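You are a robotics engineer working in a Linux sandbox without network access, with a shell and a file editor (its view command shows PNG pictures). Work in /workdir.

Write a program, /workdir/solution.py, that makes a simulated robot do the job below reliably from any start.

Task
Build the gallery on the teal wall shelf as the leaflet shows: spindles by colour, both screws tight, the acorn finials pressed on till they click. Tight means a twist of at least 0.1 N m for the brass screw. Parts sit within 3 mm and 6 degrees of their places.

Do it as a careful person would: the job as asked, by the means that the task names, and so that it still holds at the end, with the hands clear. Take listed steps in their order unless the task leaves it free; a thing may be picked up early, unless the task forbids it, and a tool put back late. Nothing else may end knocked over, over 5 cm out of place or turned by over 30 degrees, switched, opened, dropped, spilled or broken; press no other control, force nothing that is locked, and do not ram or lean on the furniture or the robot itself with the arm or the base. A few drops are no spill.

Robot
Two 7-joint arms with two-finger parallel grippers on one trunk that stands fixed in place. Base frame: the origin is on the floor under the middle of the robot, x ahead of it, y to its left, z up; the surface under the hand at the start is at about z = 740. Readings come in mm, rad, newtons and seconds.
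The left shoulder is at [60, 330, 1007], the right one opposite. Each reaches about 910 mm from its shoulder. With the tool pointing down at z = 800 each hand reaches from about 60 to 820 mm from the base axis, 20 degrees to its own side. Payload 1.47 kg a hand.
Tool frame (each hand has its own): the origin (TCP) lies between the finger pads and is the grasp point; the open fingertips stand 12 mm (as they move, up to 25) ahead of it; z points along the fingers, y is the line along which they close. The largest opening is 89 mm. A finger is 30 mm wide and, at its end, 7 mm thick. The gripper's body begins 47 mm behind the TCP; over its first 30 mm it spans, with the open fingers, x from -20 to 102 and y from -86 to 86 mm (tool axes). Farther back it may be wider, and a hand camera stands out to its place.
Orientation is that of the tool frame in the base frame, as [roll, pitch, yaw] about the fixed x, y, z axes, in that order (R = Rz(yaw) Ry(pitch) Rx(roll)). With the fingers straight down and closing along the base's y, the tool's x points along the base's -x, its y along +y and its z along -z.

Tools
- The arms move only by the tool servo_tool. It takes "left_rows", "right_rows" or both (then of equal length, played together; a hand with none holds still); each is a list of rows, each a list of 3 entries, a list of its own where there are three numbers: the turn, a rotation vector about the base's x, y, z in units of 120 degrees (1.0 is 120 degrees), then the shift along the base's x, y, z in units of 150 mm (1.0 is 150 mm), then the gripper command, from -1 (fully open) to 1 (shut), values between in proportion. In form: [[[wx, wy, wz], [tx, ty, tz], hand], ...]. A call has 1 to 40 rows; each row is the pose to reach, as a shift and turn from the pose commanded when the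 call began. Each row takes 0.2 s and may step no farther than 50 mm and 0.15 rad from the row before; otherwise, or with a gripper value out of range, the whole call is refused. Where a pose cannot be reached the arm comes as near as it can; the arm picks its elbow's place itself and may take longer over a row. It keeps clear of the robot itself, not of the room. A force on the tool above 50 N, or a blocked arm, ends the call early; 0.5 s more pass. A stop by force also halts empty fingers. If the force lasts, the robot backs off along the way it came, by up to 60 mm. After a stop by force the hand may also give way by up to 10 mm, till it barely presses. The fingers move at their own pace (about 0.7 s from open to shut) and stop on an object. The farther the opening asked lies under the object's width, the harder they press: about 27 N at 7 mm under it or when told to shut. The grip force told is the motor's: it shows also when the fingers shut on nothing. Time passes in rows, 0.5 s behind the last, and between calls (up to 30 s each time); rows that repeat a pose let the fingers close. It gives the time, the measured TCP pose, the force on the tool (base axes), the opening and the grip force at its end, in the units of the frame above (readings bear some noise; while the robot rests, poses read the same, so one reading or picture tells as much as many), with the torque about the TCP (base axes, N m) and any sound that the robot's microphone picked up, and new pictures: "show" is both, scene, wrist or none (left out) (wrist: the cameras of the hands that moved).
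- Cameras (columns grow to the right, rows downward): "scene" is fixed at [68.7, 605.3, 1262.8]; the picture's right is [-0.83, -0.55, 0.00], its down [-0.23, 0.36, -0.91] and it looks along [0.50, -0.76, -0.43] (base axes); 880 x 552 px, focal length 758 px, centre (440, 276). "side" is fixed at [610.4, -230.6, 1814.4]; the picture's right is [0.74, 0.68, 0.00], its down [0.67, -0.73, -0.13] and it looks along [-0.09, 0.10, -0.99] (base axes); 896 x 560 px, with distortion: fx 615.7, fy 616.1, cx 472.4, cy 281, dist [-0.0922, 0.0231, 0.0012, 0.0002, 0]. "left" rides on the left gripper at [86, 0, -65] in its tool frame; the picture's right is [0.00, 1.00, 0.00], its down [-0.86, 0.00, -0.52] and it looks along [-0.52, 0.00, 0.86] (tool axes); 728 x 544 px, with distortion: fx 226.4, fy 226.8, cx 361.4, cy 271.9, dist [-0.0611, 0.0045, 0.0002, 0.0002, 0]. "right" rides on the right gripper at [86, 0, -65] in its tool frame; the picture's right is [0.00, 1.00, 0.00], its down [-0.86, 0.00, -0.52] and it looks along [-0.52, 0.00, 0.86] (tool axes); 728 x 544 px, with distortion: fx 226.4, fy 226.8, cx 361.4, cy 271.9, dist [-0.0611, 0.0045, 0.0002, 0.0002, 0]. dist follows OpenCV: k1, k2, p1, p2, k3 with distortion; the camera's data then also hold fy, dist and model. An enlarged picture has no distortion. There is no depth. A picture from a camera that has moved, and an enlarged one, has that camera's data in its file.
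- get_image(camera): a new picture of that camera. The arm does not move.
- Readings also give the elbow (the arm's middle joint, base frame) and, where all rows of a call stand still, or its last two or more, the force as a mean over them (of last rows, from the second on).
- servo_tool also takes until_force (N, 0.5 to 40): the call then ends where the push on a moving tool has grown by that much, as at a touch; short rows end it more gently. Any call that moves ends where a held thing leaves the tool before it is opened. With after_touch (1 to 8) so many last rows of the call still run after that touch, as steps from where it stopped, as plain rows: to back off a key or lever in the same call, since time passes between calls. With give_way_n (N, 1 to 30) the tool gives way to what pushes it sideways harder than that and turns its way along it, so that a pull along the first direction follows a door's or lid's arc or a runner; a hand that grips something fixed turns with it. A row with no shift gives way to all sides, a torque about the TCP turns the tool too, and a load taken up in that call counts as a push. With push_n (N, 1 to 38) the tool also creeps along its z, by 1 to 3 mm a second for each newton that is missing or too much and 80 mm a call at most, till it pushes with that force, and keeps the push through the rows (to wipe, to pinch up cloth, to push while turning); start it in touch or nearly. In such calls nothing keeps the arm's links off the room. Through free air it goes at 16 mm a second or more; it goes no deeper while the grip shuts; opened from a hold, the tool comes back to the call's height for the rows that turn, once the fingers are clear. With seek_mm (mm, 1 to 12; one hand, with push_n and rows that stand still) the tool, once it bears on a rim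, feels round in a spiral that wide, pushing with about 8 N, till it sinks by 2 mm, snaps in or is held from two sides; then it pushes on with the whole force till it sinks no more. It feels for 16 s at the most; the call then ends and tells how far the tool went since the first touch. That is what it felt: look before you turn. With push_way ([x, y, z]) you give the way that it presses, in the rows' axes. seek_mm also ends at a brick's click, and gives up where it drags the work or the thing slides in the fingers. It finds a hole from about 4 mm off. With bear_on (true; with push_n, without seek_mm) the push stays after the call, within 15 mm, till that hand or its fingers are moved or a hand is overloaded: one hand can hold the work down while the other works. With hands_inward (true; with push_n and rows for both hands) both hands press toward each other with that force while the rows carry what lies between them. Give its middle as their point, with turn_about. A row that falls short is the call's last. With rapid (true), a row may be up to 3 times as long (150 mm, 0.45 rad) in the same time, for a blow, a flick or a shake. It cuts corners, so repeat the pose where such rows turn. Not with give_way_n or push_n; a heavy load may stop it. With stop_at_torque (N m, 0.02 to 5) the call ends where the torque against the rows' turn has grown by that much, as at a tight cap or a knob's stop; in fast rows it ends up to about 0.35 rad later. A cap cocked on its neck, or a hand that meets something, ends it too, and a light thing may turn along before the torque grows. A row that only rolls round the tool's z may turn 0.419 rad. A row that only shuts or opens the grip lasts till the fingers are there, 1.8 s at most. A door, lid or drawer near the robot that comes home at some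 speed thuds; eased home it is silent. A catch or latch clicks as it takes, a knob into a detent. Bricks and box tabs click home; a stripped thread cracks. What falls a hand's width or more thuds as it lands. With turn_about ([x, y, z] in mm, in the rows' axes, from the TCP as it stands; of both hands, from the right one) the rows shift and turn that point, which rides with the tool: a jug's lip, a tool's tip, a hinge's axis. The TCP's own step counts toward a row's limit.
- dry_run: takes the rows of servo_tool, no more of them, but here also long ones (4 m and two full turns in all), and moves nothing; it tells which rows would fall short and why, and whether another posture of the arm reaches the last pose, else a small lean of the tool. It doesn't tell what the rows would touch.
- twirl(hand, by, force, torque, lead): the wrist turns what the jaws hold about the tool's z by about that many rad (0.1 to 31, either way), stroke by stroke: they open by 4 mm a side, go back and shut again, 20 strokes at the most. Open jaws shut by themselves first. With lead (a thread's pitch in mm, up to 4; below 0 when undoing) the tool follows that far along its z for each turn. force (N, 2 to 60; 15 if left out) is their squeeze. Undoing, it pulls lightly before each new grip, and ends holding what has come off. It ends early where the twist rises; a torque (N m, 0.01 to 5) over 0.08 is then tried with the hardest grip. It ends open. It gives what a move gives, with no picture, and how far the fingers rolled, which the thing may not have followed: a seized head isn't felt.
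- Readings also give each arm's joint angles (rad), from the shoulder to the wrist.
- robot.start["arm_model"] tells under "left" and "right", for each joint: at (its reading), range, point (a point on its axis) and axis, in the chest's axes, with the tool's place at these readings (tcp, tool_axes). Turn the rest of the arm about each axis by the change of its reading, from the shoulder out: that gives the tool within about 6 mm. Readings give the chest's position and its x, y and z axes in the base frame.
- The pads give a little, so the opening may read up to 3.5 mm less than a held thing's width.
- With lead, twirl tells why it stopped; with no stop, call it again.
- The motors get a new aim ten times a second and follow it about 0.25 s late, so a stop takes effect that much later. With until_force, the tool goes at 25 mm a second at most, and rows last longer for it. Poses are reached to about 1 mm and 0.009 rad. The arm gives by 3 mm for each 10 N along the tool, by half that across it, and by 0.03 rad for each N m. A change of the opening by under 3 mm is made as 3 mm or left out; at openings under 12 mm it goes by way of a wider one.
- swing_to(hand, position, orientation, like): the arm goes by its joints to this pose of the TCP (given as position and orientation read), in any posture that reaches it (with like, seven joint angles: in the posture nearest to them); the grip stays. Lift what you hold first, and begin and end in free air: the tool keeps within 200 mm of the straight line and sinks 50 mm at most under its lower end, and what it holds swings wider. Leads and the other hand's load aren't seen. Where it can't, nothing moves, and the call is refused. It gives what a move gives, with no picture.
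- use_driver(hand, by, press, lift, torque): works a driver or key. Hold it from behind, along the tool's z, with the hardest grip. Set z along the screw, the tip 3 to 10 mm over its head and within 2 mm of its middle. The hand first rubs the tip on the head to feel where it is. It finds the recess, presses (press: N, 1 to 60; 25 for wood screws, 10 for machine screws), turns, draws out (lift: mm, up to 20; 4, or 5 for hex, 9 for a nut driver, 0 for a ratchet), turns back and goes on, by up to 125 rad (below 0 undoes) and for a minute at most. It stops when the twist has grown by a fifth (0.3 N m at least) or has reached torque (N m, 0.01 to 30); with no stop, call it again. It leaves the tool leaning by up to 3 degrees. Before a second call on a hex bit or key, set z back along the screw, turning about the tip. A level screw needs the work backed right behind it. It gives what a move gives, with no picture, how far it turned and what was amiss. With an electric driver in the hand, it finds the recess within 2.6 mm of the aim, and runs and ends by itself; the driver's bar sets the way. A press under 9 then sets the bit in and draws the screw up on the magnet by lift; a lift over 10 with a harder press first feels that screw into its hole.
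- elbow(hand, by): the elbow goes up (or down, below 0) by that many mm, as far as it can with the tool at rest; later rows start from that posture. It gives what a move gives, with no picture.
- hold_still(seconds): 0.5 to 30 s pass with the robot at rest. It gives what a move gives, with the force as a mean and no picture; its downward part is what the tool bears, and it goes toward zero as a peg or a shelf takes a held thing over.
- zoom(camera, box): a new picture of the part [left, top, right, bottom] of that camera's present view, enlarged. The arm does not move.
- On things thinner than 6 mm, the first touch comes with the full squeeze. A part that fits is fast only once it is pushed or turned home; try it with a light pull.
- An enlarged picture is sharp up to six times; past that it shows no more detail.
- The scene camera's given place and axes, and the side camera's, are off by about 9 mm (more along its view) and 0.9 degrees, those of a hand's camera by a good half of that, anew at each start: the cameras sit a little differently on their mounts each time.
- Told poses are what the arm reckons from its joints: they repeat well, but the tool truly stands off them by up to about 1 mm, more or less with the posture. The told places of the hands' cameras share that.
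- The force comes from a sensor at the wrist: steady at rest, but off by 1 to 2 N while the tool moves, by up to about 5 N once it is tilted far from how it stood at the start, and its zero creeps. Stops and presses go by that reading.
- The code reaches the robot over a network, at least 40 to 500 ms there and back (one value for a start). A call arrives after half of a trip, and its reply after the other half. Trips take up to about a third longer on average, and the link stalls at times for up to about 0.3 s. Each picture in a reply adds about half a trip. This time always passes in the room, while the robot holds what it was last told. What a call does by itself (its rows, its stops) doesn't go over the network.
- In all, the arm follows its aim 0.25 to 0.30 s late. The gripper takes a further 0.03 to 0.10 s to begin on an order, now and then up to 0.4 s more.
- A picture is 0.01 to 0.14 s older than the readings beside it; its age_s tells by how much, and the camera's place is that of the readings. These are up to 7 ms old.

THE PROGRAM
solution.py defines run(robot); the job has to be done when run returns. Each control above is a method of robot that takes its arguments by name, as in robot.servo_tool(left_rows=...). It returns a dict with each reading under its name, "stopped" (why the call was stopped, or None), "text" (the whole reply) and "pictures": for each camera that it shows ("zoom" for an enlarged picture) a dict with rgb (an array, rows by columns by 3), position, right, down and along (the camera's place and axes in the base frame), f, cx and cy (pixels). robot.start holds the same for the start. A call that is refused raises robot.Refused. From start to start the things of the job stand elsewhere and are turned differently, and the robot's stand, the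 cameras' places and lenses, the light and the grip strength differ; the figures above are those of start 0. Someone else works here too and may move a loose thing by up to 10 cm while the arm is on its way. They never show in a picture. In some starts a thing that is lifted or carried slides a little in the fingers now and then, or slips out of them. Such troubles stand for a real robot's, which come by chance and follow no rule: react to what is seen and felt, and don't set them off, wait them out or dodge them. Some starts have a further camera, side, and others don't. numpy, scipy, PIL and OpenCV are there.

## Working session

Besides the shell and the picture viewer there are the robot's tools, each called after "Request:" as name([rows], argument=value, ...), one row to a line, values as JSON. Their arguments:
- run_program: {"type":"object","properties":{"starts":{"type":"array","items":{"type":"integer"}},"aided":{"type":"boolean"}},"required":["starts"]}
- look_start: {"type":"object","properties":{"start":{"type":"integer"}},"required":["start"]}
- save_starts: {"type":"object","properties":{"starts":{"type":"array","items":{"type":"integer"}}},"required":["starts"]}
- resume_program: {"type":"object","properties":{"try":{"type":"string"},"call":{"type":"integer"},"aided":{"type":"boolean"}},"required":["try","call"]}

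Start 0 reads:
t: 0.0
left_position: [385.3, 70.9, 1080.9]
left_orientation: [3.142, 0.0, -3.141]
left_wrist_force: [0.0, 0.0, 0.0]
left_ft_torque: [0.0, 0.0, 0.0]
left_gripper_width: 88.8
left_grasp_force: 0.0
left_joint angles: [0.586, -0.213, 0.077, 1.939, 0.016, 1.415, -2.484]
left_elbow: [48.9, 333.1, 1304.0]
right_position: [382.7, -259.7, 1094.1]
right_orientation: [3.141, 0.0, -3.14]
right_wrist_force: [0.0, 0.0, 0.0]
right_ft_torque: [0.0, 0.0, 0.0]
right_gripper_width: 88.8
right_grasp_force: 0.0
right_joint angles: [1.302, -0.752, -0.705, 2.114, -0.461, 1.639, -2.429]
right_elbow: [48.0, -504.4, 1248.2]
chest position: [-0.2, 0.0, 1007.0]
chest axes: [[1.0, 0.0004, 0.0], [-0.0004, 1.0, 0.0], [0.0, 0.0, 1.0]]
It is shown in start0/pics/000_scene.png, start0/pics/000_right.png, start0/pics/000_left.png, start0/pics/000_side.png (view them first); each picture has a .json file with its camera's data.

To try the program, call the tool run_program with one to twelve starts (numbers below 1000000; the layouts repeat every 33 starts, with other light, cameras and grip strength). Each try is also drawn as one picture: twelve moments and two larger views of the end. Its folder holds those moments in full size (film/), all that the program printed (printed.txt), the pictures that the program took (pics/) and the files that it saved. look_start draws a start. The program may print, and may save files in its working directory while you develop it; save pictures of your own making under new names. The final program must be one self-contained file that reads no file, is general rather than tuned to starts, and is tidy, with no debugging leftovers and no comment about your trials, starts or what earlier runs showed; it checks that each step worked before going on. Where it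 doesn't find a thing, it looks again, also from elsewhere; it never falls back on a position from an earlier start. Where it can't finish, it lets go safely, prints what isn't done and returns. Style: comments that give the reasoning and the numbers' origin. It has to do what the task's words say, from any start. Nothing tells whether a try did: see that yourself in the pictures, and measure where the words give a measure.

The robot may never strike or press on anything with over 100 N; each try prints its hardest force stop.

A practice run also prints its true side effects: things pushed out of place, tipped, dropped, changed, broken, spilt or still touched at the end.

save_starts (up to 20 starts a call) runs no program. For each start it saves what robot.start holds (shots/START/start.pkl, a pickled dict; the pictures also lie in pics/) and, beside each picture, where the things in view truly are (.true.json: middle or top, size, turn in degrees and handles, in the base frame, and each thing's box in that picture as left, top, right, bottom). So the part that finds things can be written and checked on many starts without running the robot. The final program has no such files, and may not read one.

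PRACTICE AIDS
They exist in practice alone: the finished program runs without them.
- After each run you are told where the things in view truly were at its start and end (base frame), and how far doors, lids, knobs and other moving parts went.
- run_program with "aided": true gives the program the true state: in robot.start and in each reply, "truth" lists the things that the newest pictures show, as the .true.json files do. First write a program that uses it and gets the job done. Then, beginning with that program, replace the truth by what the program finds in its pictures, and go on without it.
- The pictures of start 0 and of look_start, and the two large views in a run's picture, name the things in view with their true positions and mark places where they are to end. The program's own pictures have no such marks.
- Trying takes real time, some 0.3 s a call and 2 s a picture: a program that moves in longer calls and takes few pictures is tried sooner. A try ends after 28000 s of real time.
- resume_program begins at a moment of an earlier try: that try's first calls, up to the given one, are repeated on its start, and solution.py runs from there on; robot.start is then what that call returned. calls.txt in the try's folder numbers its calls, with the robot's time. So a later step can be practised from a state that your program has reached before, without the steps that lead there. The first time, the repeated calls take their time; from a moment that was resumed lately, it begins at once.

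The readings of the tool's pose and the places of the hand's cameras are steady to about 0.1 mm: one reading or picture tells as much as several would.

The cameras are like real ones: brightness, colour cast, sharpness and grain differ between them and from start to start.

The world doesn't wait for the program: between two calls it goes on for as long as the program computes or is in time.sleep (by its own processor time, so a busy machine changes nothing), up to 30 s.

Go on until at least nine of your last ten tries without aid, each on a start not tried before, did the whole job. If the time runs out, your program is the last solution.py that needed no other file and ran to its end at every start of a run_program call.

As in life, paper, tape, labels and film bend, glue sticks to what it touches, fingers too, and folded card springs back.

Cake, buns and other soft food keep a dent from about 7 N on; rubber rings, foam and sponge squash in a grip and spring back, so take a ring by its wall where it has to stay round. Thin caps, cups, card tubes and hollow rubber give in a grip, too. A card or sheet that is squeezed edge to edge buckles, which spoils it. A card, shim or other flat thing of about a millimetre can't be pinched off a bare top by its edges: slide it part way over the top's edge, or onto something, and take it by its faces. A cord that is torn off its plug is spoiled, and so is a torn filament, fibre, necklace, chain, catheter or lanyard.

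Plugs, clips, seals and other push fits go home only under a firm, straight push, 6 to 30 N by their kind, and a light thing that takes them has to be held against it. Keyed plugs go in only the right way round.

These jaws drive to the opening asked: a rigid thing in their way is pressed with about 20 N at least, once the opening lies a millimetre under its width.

```bash
cd /workdir; ls -laR . | head -50; cat start0/pics/*.json; nproc; free -g
```

```text
.:
total 16
drwxr-xr-x  4 agent agent 4096 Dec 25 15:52 .
drwxr-xr-x 22 root  root  4096 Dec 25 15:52 ..
drwxr-xr-x  2 agent agent 4096 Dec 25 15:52 pics
drwxr-xr-x  3 agent agent 4096 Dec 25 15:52 start0

./pics:
total 8
drwxr-xr-x 2 agent agent 4096 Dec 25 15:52 .
drwxr-xr-x 4 agent agent 4096 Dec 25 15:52 ..

./start0:
total 12
drwxr-xr-x 3 agent agent 4096 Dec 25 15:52 .
drwxr-xr-x 4 agent agent 4096 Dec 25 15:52 ..
drwxr-xr-x 2 agent agent 4096 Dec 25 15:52 pics

./start0/pics:
total 2488
drwxr-xr-x 2 agent agent   4096 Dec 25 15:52 .
drwxr-xr-x 3 agent agent   4096 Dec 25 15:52 ..
-rw-r--r-- 1 agent agent    265 Jan  1  1970 000_left.json
-rw-r--r-- 1 agent agent 544199 Jan  1  1970 000_left.png
-rw-r--r-- 1 agent agent    271 Jan  1  1970 000_right.json
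-rw-r--r-- 1 agent agent 605975 Jan  1  1970 000_right.png
-rw-r--r-- 1 agent agent    195 Jan  1  1970 000_scene.json
-rw-r--r-- 1 agent agent 621736 Jan  1  1970 000_scene.png
-rw-r--r-- 1 agent agent    273 Jan  1  1970 000_side.json
-rw-r--r-- 1 agent agent 747835 Jan  1  1970 000_side.png
{"position": [299.0, 71.3, 1145.8], "right": [0.0005, 1.0, -0.002], "down": [0.856, 0.0005, 0.517], "along": [0.517, -0.002, -0.856], "f": 226.4, "cx": 361.4, "cy": 271.9, "fy": 226.8, "dist": [-0.0611, 0.0045, 0.0002, 0.0002, 0], "model": "radial", "age_s": 0.039}{"position": [295.0, -260.3, 1159.3], "right": [-0.0001, 1.0, -0.0025], "down": [0.856, 0.0014, 0.517], "along": [0.517, -0.0021, -0.8561], "f": 226.4, "cx": 361.4, "cy": 271.9, "fy": 226.8, "dist": [-0.0611, 0.0045, 0.0002, 0.0002, 0], "model": "radial", "age_s": 0.031}{"position": [68.7, 605.3, 1262.8], "right": [-0.8348, -0.5506, 0.0], "down": [-0.2342, 0.3551, -0.905], "along": [0.4983, -0.7555, -0.4253], "f": 758.3, "cx": 440.0, "cy": 276.0, "age_s": 0.041}{"position": [610.4, -230.6, 1814.4], "right": [0.7372, 0.6757, 0.0], "down": [0.6695, -0.7305, -0.1346], "along": [-0.091, 0.0993, -0.9909], "f": 615.7, "cx": 472.4, "cy": 281.0, "fy": 616.1, "dist": [-0.0922, 0.0231, 0.0012, 0.0002, 0], "model": "radial", "age_s": 0.033}2
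               total        used        free      shared  buff/cache   available
Mem:               3           0           3           0           0           3
Swap:              0           0           0
```

View /workdir/start0/pics/000_scene.png

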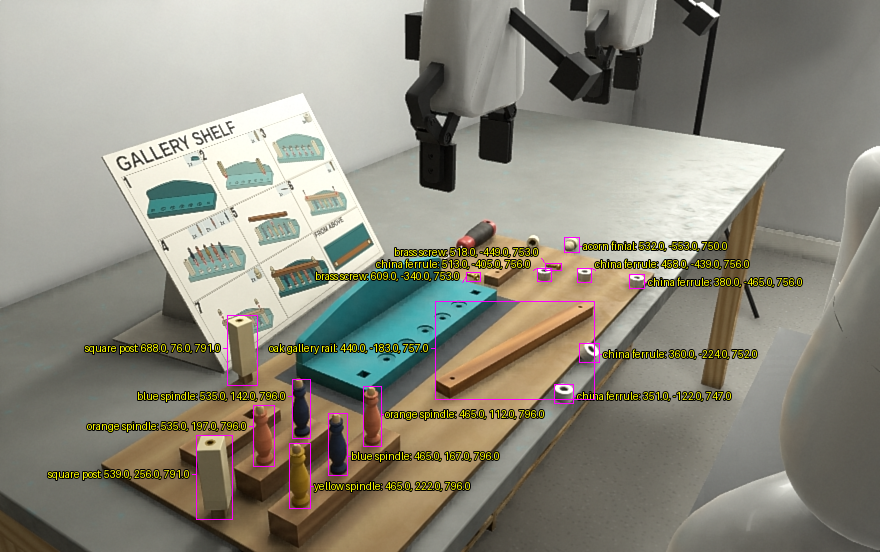

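View /workdir/start0/pics/000_side.png

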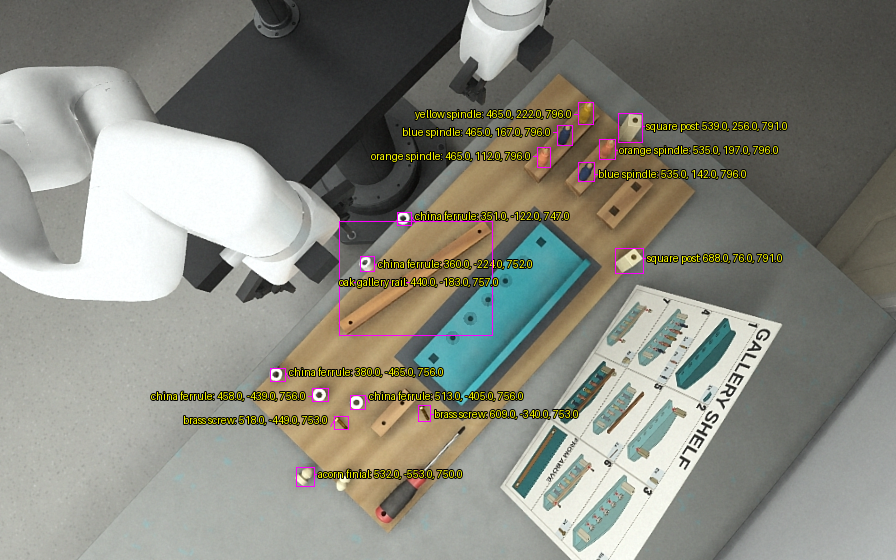

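View /workdir/start0/pics/000_left.png

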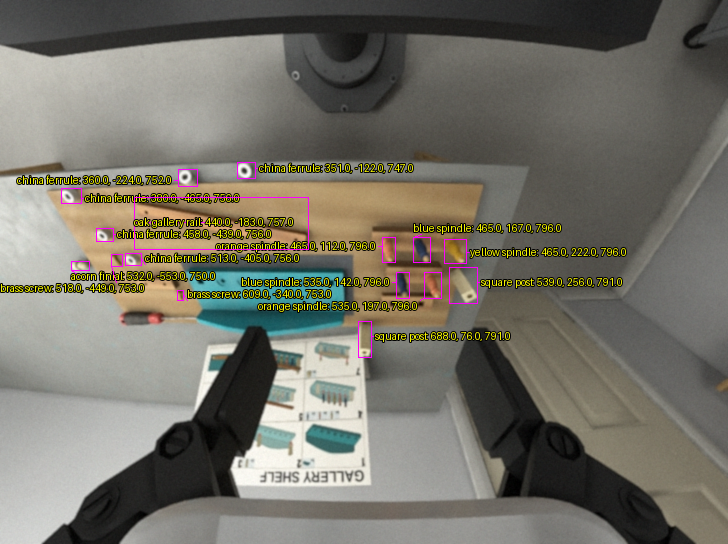

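View /workdir/start0/pics/000_right.png

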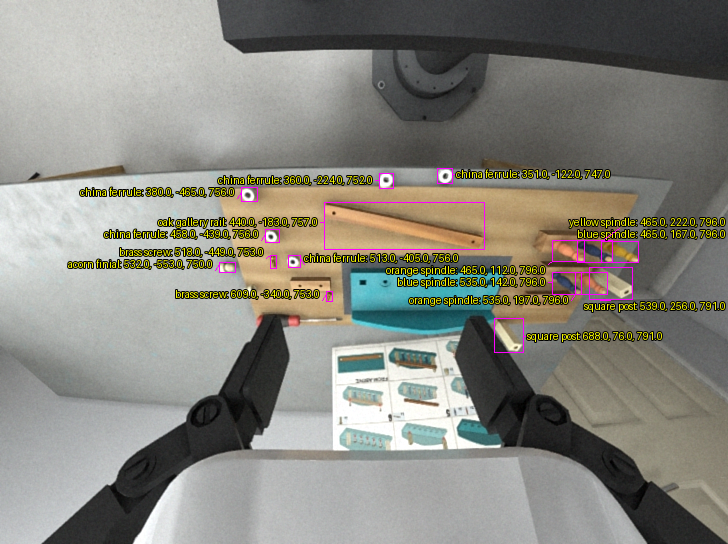

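Request:
save_starts(starts=[0,1,2,3,4,5,6,7,8,9,10,11,12,13,14,15,16,17,18,19])

```text
shots/0: start.pkl, pics/000_scene.true.json, pics/000_right.true.json, pics/000_left.true.json, pics/000_side.true.json
shots/1: start.pkl, pics/000_scene.true.json, pics/000_right.true.json, pics/000_left.true.json, pics/000_side.true.json
shots/2: start.pkl, pics/000_scene.true.json, pics/000_right.true.json, pics/000_left.true.json, pics/000_side.true.json
shots/3: start.pkl, pics/000_scene.true.json, pics/000_right.true.json, pics/000_left.true.json, pics/000_side.true.json
shots/4: start.pkl, pics/000_scene.true.json, pics/000_right.true.json, pics/000_left.true.json, pics/000_side.true.json
shots/5: start.pkl, pics/000_scene.true.json, pics/000_right.true.json, pics/000_left.true.json, pics/000_side.true.json
shots/6: start.pkl, pics/000_scene.true.json, pics/000_right.true.json, pics/000_left.true.json, pics/000_side.true.json
shots/7: start.pkl, pics/000_scene.true.json, pics/000_right.true.json, pics/000_left.true.json, pics/000_side.true.json
shots/8: start.pkl, pics/000_scene.true.json, pics/000_right.true.json, pics/000_left.true.json, pics/000_side.true.json
shots/9: start.pkl, pics/000_scene.true.json, pics/000_right.true.json, pics/000_left.true.json, pics/000_side.true.json
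shots/10: start.pkl, pics/000_scene.true.json, pics/000_right.true.json, pics/000_left.true.json, pics/000_side.true.json
shots/11: start.pkl, pics/000_scene.true.json, pics/000_right.true.json, pics/000_left.true.json, pics/000_side.true.json
shots/12: start.pkl, pics/000_scene.true.json, pics/000_right.true.json, pics/000_left.true.json, pics/000_side.true.json
shots/13: start.pkl, pics/000_scene.true.json, pics/000_right.true.json, pics/000_left.true.json, pics/000_side.true.json
shots/14: start.pkl, pics/000_scene.true.json, pics/000_right.true.json, pics/000_left.true.json, pics/000_side.true.json
shots/15: start.pkl, pics/000_scene.true.json, pics/000_right.true.json, pics/000_left.true.json, pics/000_side.true.json
shots/16: start.pkl, pics/000_scene.true.json, pics/000_right.true.json, pics/000_left.true.json, pics/000_side.true.json
shots/17: start.pkl, pics/000_scene.true.json, pics/000_right.true.json, pics/000_left.true.json, pics/000_side.true.json
shots/18: start.pkl, pics/000_scene.true.json, pics/000_right.true.json, pics/000_left.true.json, pics/000_side.true.json
shots/19: start.pkl, pics/000_scene.true.json, pics/000_right.true.json, pics/000_left.true.json, pics/000_side.true.json
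```

```bash
cd /workdir; cat > solution.py <<'E'
import pickle
from PIL import Image
def run(robot):
    s=robot.start
    print({k:v for k,v in s.items() if k not in('pictures',)})
    print(dir(robot))
    for i,(cam,box) in enumerate([('scene',[90,80,400,380]),('scene',[100,130,250,260]),('scene',[190,110,340,240]),('scene',[150,200,300,330]),('scene',[240,160,390,300]),('scene',[180,260,330,380]),('side',[490,270,800,560]),('scene',[280,220,520,420]),('scene',[170,360,410,552]),('scene',[440,210,660,330])]):
        r=robot.zoom(camera=cam,box=box)
        p=r['pictures']['zoom']
        print(r['text'],{k:v for k,v in p.items() if k!='rgb'},p['rgb'].shape)
        Image.fromarray(p['rgb']).save(f'z{i}.png')
E
```

```text
(no output)
```

Request:
run_program(starts=[0], aided=true)

```text
start 0: the program ran to its end; ended at 4 s after 10 calls; force stops 0; side effects: none; picture: runs/002_start0/film.png
truly, at the start (base frame, mm): china ferrule middle [351.0, -122.0, 747.0], turned 119.0 degrees; blue spindle middle [465.0, 167.0, 796.0], turned -90.0 degrees; china ferrule middle [458.0, -439.0, 756.0], turned -36.0 degrees; orange spindle middle [535.0, 197.0, 796.0], turned -90.0 degrees; china ferrule middle [513.0, -405.0, 756.0], turned -167.0 degrees; yellow spindle middle [465.0, 222.0, 796.0], turned -90.0 degrees; china ferrule middle [380.0, -465.0, 756.0], turned 88.0 degrees; orange spindle middle [465.0, 112.0, 796.0], turned -90.0 degrees; china ferrule middle [360.0, -224.0, 752.0], turned -40.0 degrees; blue spindle middle [535.0, 142.0, 796.0], turned -90.0 degrees; oak gallery rail middle [440.0, -183.0, 757.0], turned 78.0 degrees; square post middle [539.0, 256.0, 791.0], turned -53.0 degrees; square post middle [688.0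, 76.0, 791.0], turned 80.0 degrees; brass screw middle [609.0, -340.0, 753.0], turned -83.0 degrees; acorn finial middle [532.0, -553.0, 750.0], turned -176.0 degrees; brass screw middle [518.0, -449.0, 753.0], turned -68.0 degrees
truly, at the end (base frame, mm): china ferrule middle [351.0, -122.0, 747.0], turned 119.0 degrees; blue spindle middle [465.0, 167.0, 796.0], turned -90.0 degrees; china ferrule middle [458.0, -439.0, 756.0], turned -36.0 degrees; orange spindle middle [535.0, 197.0, 796.0], turned -90.0 degrees; china ferrule middle [513.0, -405.0, 756.0], turned -167.0 degrees; yellow spindle middle [465.0, 222.0, 796.0], turned -90.0 degrees; china ferrule middle [380.0, -465.0, 756.0], turned 88.0 degrees; orange spindle middle [465.0, 112.0, 796.0], turned -90.0 degrees; china ferrule middle [360.0, -224.0, 752.0], turned -40.0 degrees; blue spindle middle [535.0, 142.0, 796.0], turned -90.0 degrees; oak gallery rail middle [440.0, -183.0, 757.0], turned 78.0 degrees; square post middle [539.0, 256.0, 791.0], turned -53.0 degrees; square post middle [688.0, 76.0, 791.0], turned 80.0 degrees; brass screw middle [609.0, -340.0, 753.0], turned -83.0 degrees; acorn finial middle [532.0, -553.0, 750.0], turned -176.0 degrees; brass screw middle [518.0, -449.0, 753.0], turned -68.0 degrees
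0.2342,  0.3551, -0.905 ]), 'along': array([ 0.4983, -0.7555, -0.4253]), 'f': 3219.9, 'cx': 1565.2, 'cy': 619.9, 'age_s': 0.043} (552, 880, 3)
4.25 times; it has an f, cx and cy of its own {'position': array([  68.7,  605.3, 1262.8]), 'right': array([-0.8348, -0.5506,  0.    ]), 'down': array([-0.2342,  0.3551, -0.905 ]), 'along': array([ 0.4983, -0.7555, -0.4253]), 'f': 3219.9, 'cx': 1183.1, 'cy': 704.9, 'age_s': 0.031} (552, 880, 3)
4.25 times; it has an f, cx and cy of its own {'position': array([  68.7,  605.3, 1262.8]), 'right': array([-0.8348, -0.5506,  0.    ]), 'down': array([-0.2342,  0.3551, -0.905 ]), 'along': array([ 0.4983, -0.7555, -0.4253]), 'f': 3219.9, 'cx': 1352.9, 'cy': 322.7, 'age_s': 0.047} (552, 880, 3)
3.94 times; it has an f, cx and cy of its own {'position': array([  68.7,  605.3, 1262.8]), 'right': array([-0.8348, -0.5506,  0.    ]), 'down': array([-0.2342,  0.3551, -0.905 ]), 'along': array([ 0.4983, -0.7555, -0.4253]), 'f': 2989.9, 'cx': 932.9, 'cy': 457.4, 'age_s': 0.019} (552, 880, 3)
4.60 times; it has an f, cx and cy of its own {'position': array([  68.7,  605.3, 1262.8]), 'right': array([-0.8348, -0.5506,  0.    ]), 'down': array([-0.2342,  0.3551, -0.905 ]), 'along': array([ 0.4983, -0.7555, -0.4253]), 'f': 3488.2, 'cx': 1291.0, 'cy': 73.6, 'age_s': 0.021} (552, 880, 3)
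1.87 times; it has an f, cx and cy of its own {'position': array([ 610.4, -230.6, 1814.4]), 'right': array([0.7372, 0.6757, 0.    ]), 'down': array([ 0.6695, -0.7305, -0.1346]), 'along': array([-0.091 ,  0.0993, -0.9909]), 'f': 1149.0, 'cx': 112.8, 'cy': 21.3, 'age_s': 0.036} (563, 896, 3)
2.76 times; it has an f, cx and cy of its own {'position': array([  68.7,  605.3, 1262.8]), 'right': array([-0.8348, -0.5506,  0.    ]), 'down': array([-0.2342,  0.3551, -0.905 ]), 'along': array([ 0.4983, -0.7555, -0.4253]), 'f': 2092.9, 'cx': 550.4, 'cy': 154.6, 'age_s': 0.032} (552, 880, 3)
2.87 times; it has an f, cx and cy of its own {'position': array([  68.7,  605.3, 1262.8]), 'right': array([-0.8348, -0.5506,  0.    ]), 'down': array([-0.2342,  0.3551, -0.905 ]), 'along': array([ 0.4983, -0.7555, -0.4253]), 'f': 2180.1, 'cx': 871.2, 'cy': -241.5, 'age_s': 0.025} (552, 880, 3)
4.00 times; it has an f, cx and cy of its own {'position': array([  68.7,  605.3, 1262.8]), 'right': array([-0.8348, -0.5506,  0.    ]), 'down': array([-0.2342,  0.3551, -0.905 ]), 'along': array([ 0.4983, -0.7555, -0.4253]), 'f': 3033.2, 'cx': 0.0, 'cy': 300.0, 'age_s': 0.047} (552, 880, 3)
```

```bash
cd /workdir; ls -R runs | head -60; head -c 9000 runs/002_start0/printed.txt; cat runs/002_start0/calls.txt; python3 -c "
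import json
for t in json.load(open('shots/0/pics/000_side.true.json')) : print(t)"
```

```text
runs:
002_start0

runs/002_start0:
calls.txt
film
film.png
pics
printed.txt
solution.py
z0.png
z1.png
z2.png
z3.png
z4.png
z5.png
z6.png
z7.png
z8.png
z9.png

runs/002_start0/film:
00_0s.png
01_0s.png
02_0s.png
03_0s.png
04_0s.png
05_0s.png
06_4s.png
07_4s.png
08_4s.png
09_4s.png
10_4s.png
11_4s.png

runs/002_start0/pics:
000_left.json
000_left.png
000_right.json
000_right.png
000_scene.json
000_scene.png
000_side.json
000_side.png
001_zoom.json
001_zoom.png
002_zoom.json
002_zoom.png
003_zoom.json
003_zoom.png
004_zoom.json
004_zoom.png
005_zoom.json
005_zoom.png
006_zoom.json
006_zoom.png
007_zoom.json
007_zoom.png
008_zoom.json
008_zoom.png
{'stopped': None, 'text': 't: 0.0\nleft_position: [385.3, 70.9, 1080.9]\nleft_orientation: [3.142, 0.0, -3.141]\nleft_wrist_force: [0.0, 0.0, 0.0]\nleft_ft_torque: [0.0, 0.0, 0.0]\nleft_gripper_width: 88.8\nleft_grasp_force: 0.0\nleft_joint angles: [0.586, -0.213, 0.077, 1.939, 0.016, 1.415, -2.484]\nleft_elbow: [48.9, 333.1, 1304.0]\nright_position: [382.7, -259.7, 1094.1]\nright_orientation: [3.141, 0.0, -3.14]\nright_wrist_force: [0.0, 0.0, 0.0]\nright_ft_torque: [0.0, 0.0, 0.0]\nright_gripper_width: 88.8\nright_grasp_force: 0.0\nright_joint angles: [1.302, -0.752, -0.705, 2.114, -0.461, 1.639, -2.429]\nright_elbow: [48.0, -504.4, 1248.2]\nchest position: [-0.2, 0.0, 1007.0]\nchest axes: [[1.0, 0.0004, 0.0], [-0.0004, 1.0, 0.0], [0.0, 0.0, 1.0]]', 't': 0.0, 'left_position': [385.3, 70.9, 1080.9], 'left_orientation': [3.142, 0.0, -3.141], 'left_wrist_force': [0.0, 0.0, 0.0], 'left_ft_torque': [0.0, 0.0, 0.0], 'left_gripper_width': 88.8, 'left_grasp_force': 0.0, 'left_joint angles': [0.586, -0.213, 0.077, 1.939, 0.016, 1.415, -2.484],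 'left_elbow': [48.9, 333.1, 1304.0], 'right_position': [382.7, -259.7, 1094.1], 'right_orientation': [3.141, 0.0, -3.14], 'right_wrist_force': [0.0, 0.0, 0.0], 'right_ft_torque': [0.0, 0.0, 0.0], 'right_gripper_width': 88.8, 'right_grasp_force': 0.0, 'right_joint angles': [1.302, -0.752, -0.705, 2.114, -0.461, 1.639, -2.429], 'right_elbow': [48.0, -504.4, 1248.2], 'chest position': [-0.2, 0.0, 1007.0], 'chest axes': [[1.0, 0.0004, 0.0], [-0.0004, 1.0, 0.0], [0.0, 0.0, 1.0]], 'truth': [{'name': 'china ferrule', 'centre': [351.0, -122.0, 747.0], 'size': [22.0, 21.0, 14.0], 'yaw': 119.0, 'tilt': 0, 'foot_top_z': [740.0, 754.0]}, {'name': 'blue spindle', 'centre': [465.0, 167.0, 796.0], 'size': [18.0, 18.0, 91.0], 'yaw': -90.0, 'tilt': 0, 'foot_top_z': [751.0, 842.0]}, {'name': 'china ferrule', 'centre': [458.0, -439.0, 756.0], 'size': [22.0, 21.0, 14.0], 'yaw': -36.0, 'tilt': 0, 'foot_top_z': [749.0, 763.0]}, {'name': 'orange spindle', 'centre': [535.0, 197.0, 796.0], 'size': [18.0, 18.0, 91.0], 'yaw': -90.0, 'tilt': 0, 'foot_top_z': [751.0, 842.0]}, {'name': 'china ferrule', 'centre': [513.0, -405.0, 756.0], 'size': [22.0, 21.0, 14.0], 'yaw': -167.0, 'tilt': 0, 'foot_top_z': [749.0, 763.0]}, {'name': 'yellow spindle', 'centre': [465.0, 222.0, 796.0], 'size': [18.0, 18.0, 91.0], 'yaw': -90.0, 'tilt': 0, 'foot_top_z': [751.0, 842.0]}, {'name': 'china ferrule', 'centre': [380.0, -465.0, 756.0], 'size': [22.0, 21.0, 14.0], 'yaw': 88.0, 'tilt': 0, 'foot_top_z': [749.0, 763.0]}, {'name': 'orange spindle', 'centre': [465.0, 112.0, 796.0], 'size': [18.0, 18.0, 91.0], 'yaw': -90.0, 'tilt': 0, 'foot_top_z': [751.0, 842.0]}, {'name': 'china ferrule', 'centre': [360.0, -224.0, 752.0], 'size': [22.0, 21.0, 14.0], 'yaw': -40.0, 'tilt': 30, 'foot_top_z': [738.0, 765.0]}, {'name': 'blue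 spindle', 'centre': [535.0, 142.0, 796.0], 'size': [18.0, 18.0, 91.0], 'yaw': -90.0, 'tilt': 0, 'foot_top_z': [751.0, 842.0]}, {'name': 'oak gallery rail', 'centre': [440.0, -183.0, 757.0], 'size': [304.0, 24.0, 16.0], 'yaw': 78.0, 'tilt': 0, 'foot_top_z': [749.0, 765.0]}, {'name': 'square post', 'centre': [539.0, 256.0, 791.0], 'size': [22.0, 22.0, 85.0], 'yaw': -53.0, 'tilt': 0, 'foot_top_z': [749.0, 834.0]}, {'name': 'square post', 'centre': [688.0, 76.0, 791.0], 'size': [22.0, 22.0, 85.0], 'yaw': 80.0, 'tilt': 0, 'foot_top_z': [749.0, 834.0]}, {'name': 'brass screw', 'centre': [609.0, -340.0, 753.0], 'size': [11.0, 11.0, 27.0], 'yaw': -83.0, 'tilt': 83, 'foot_top_z': [745.0, 761.0]}, {'name': 'acorn finial', 'centre': [532.0, -553.0, 750.0], 'size': [21.0, 20.0, 29.0], 'yaw': -176.0, 'tilt': 95, 'foot_top_z': [734.0, 765.0]}, {'name': 'brass screw', 'centre': [518.0, -449.0, 753.0], 'size': [11.0, 11.0, 27.0], 'yaw': -68.0, 'tilt': 83, 'foot_top_z': [745.0, 761.0]}], 'arm_model': {'left': {'at': [0.58661, -0.2131, 0.07627, 1.93941, 0.01623, 1.41476, -2.48273], 'range': [[-3.05433, 3.05433], [-2.02458, 2.05949], [-3.05433, 3.05433], [-0.05236, 3.15905], [-3.05433, 3.05433], [-1.65806, 3.10669], [-3.05433, 3.05433]], 'point': [[60.0, 330.0, 0.0], [60.0, 330.0, 0.0], [8.4, 364.3, 286.4], [48.8, 332.7, 297.4], [325.1, 117.2, 320.8], [325.1, 117.2, 320.8], [385.2, 70.7, 223.8]], 'axis': [[0.0, 0.0, -1.0], [0.5536, 0.8328, 0.0], [0.1762, -0.1171, -0.9774], [0.614, 0.7891, 0.0161], [-0.7812, 0.6046, 0.1553], [0.6121, 0.7908, 0.0001], [-0.0001, -0.0001, 1.0]], 'slides': [False, False, False, False, False, False, False], 'tcp': [385.2, 70.7, 74.0], 'tool_axes': [[-1.0, -0.0001, -0.0001], [-0.0001, 1.0, 0.0001], [0.0001, 0.0001, -1.0]]}, 'right': {'at': [1.30271, -0.75154, -0.70529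, 2.11394, -0.46007, 1.63817, -2.42967], 'range': [[-3.05433, 3.05433], [-2.02458, 2.05949], [-3.05433, 3.05433], [-0.05236, 3.15905], [-3.05433, 3.05433], [-1.65806, 3.10669], [-3.05433, 3.05433]], 'point': [[60.0, -330.0, 0.0], [60.0, -330.0, 0.0], [7.0, -522.9, 214.1], [47.6, -503.7, 241.4], [325.0, -309.3, 333.8], [325.0, -309.3, 333.8], [382.6, -259.7, 236.8]], 'axis': [[0.0, 0.0, 1.0], [-0.9643, 0.2649, 0.0], [-0.1809, -0.6583, 0.7307], [-0.6087, 0.6585, 0.4426], [0.7548, 0.6524, 0.0674], [-0.6539, 0.7566, -0.0005], [0.0003, -0.0004, -1.0]], 'slides': [False, False, False, False, False, False, False], 'tcp': [382.6, -259.7, 87.0], 'tool_axes': [[-1.0, -0.0008, -0.0003], [-0.0008, 1.0, -0.0004], [0.0003, -0.0004, -1.0]]}}}
['Refused', '__class__', '__delattr__', '__dict__', '__dir__', '__doc__', '__eq__', '__firstlineno__', '__format__', '__ge__', '__getattr__', '__getattribute__', '__getstate__', '__gt__', '__hash__', '__init__', '__init_subclass__', '__le__', '__lt__', '__module__', '__ne__', '__new__', '__reduce__', '__reduce_ex__', '__repr__', '__setattr__', '__sizeof__', '__static_attributes__', '__str__', '__subclasshook__', '__weakref__', '_answer', '_n', 'start']
1.84 times; it has an f, cx and cy of its own {'position': array([  68.7,  605.3, 1262.8]), 'right': array([-0.8348, -0.5506,  0.    ]), 'down': array([-0.2342,  0.3551, -0.905 ]), 'along': array([ 0.4983, -0.7555, -0.4253]), 'f': 1395.3, 'cx': 798.8, 'cy': 360.6, 'age_s': 0.05} (552, 880, 3)
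4.25 times; it has an f, cx and cy of its own {'position': array([  68.7,  605.3, 1262.8]), 'right': array([-0.8348, -0.5506,  0.    ]), 'down': array([-0.2342,  0.3551, -0.905 ]), 'along': array([ 0.4983, -0.7555, -0.4253]), 'f': 3219.9, 'cx': 1565.2, 'cy': 619.9, 'age_s': 0.043} (552, 880, 3)
4.25 times; it has an f, cx and cy of its own {'position': array([  68.7,  605.3, 1262.8]), 'right': array([-0.8348, -0.5506,  0.    ]), 'down': array([-0.2342,  0.3551, -0.905 ]), 'along': array([ 0.4983, -0.7555, -0.4253]), 'f': 3219.9, 'cx': 1183.1, 'cy': 704.9, 'age_s': 0.031} (552, 880, 3)
4.25 times; it has an f, cx and cy of its own {'position': array([  68.7,  605.3, 1262.8]), 'right': array([-0.8348, -0.5506,  0.    ]), 'down': array([-0.2342,  0.3551, -0.905 ]), 'along': array([ 0.4983, -0.7555, -0.4253]), 'f': 3219.9, 'cx': 1352.9, 'cy': 322.7, 'age_s': 0.047} (552, 880, 3)
3.94 times; it has an f, cx and cy of its own {'position': array([  68.7,  605.3, 1262.8]), 'right': array([-0.8348, -0.5506,  0.    ]), 'down': array([-0.2342,  0.3551, -0.905 ]), 'along': array([ 0.4983, -0.7555, -0.4253]), 'f': 2989.9, 'cx': 932.9, 'cy': 457.4, 'age_s': 0.019} (552, 880, 3)
4.60 times; it has an f, cx and cy of its own {'position': array([  68.7,  605.3, 1262.8]), 'right': array([-0.8348, -0.5506,  0.    ]), 'down': array([-0.2342,  0.3551, -0.905 ]), 'along': array([ 0.4983, -0.7555, -0.4253]), 'f': 3488.2, 'cx': 1291.0, 'cy': 73.6, 'age_s': 0.021} (552, 880, 3)
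1.87 times; it has an f, cx and cy of its own {'position': array([ 610.4, -230.6, 1814.4]), 'right': array([0.7372, 0.6757, 0.    ]), 'down': array([ 0.6695, -0.7305, -0.1346]), 'along': array([-0.091 ,  0.0993, -0.9909]), 'f': 1149.0, 'cx': 112.8, 'cy': 21.3, 'age_s': 0.036} (563, 896, 3)
2.76 times; it has an f, cx and cy of its own {'position': array([  68.7,  605.3, 1262.8]), 'right': array([-0.8348, -0.5506,  0.    ]), 'down': array([-0.2342,  0.3551, -0.905 ]), 'along': array([ 0.4983, -0.7555, -0.4253]), 'f': 2092.9, 'cx': 550.4, 'cy': 154.6, 'age_s': 0.032} (552, 880, 3)
2.87 times; it has an f, cx and cy of its own {'position': array([  68.7,  605.3, 1262.8]), 'right': array([-0.8348, -0.5506,  0.    ]), 'down': array([-0.2342,  0.3551, -0.905 ]), 'along': array([ 0.4983, -0.7555, -0.4253]), 'f': 2180.1, 'cx': 871.2, 'cy': -241.5, 'age_s': 0.025} (552, 880, 3)
4.00 times; it has an f, cx and cy of its own {'position': array([  68.7,  605.3, 1262.8]), 'right': array([-0.8348, -0.5506,  0.    ]), 'down': array([-0.2342,  0.3551, -0.905 ]), 'along': array([ 0.4983, -0.7555, -0.4253]), 'f': 3033.2, 'cx': 0.0, 'cy': 300.0, 'age_s': 0.047} (552, 880, 3)
1 0.1 s zoom
2 0.5 s zoom
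3 0.9 s zoom
4 1.2 s zoom
5 1.6 s zoom
6 1.9 s zoom
7 2.3 s zoom
8 2.7 s zoom
9 3.1 s zoom
10 3.5 s zoom
time_s
things
```

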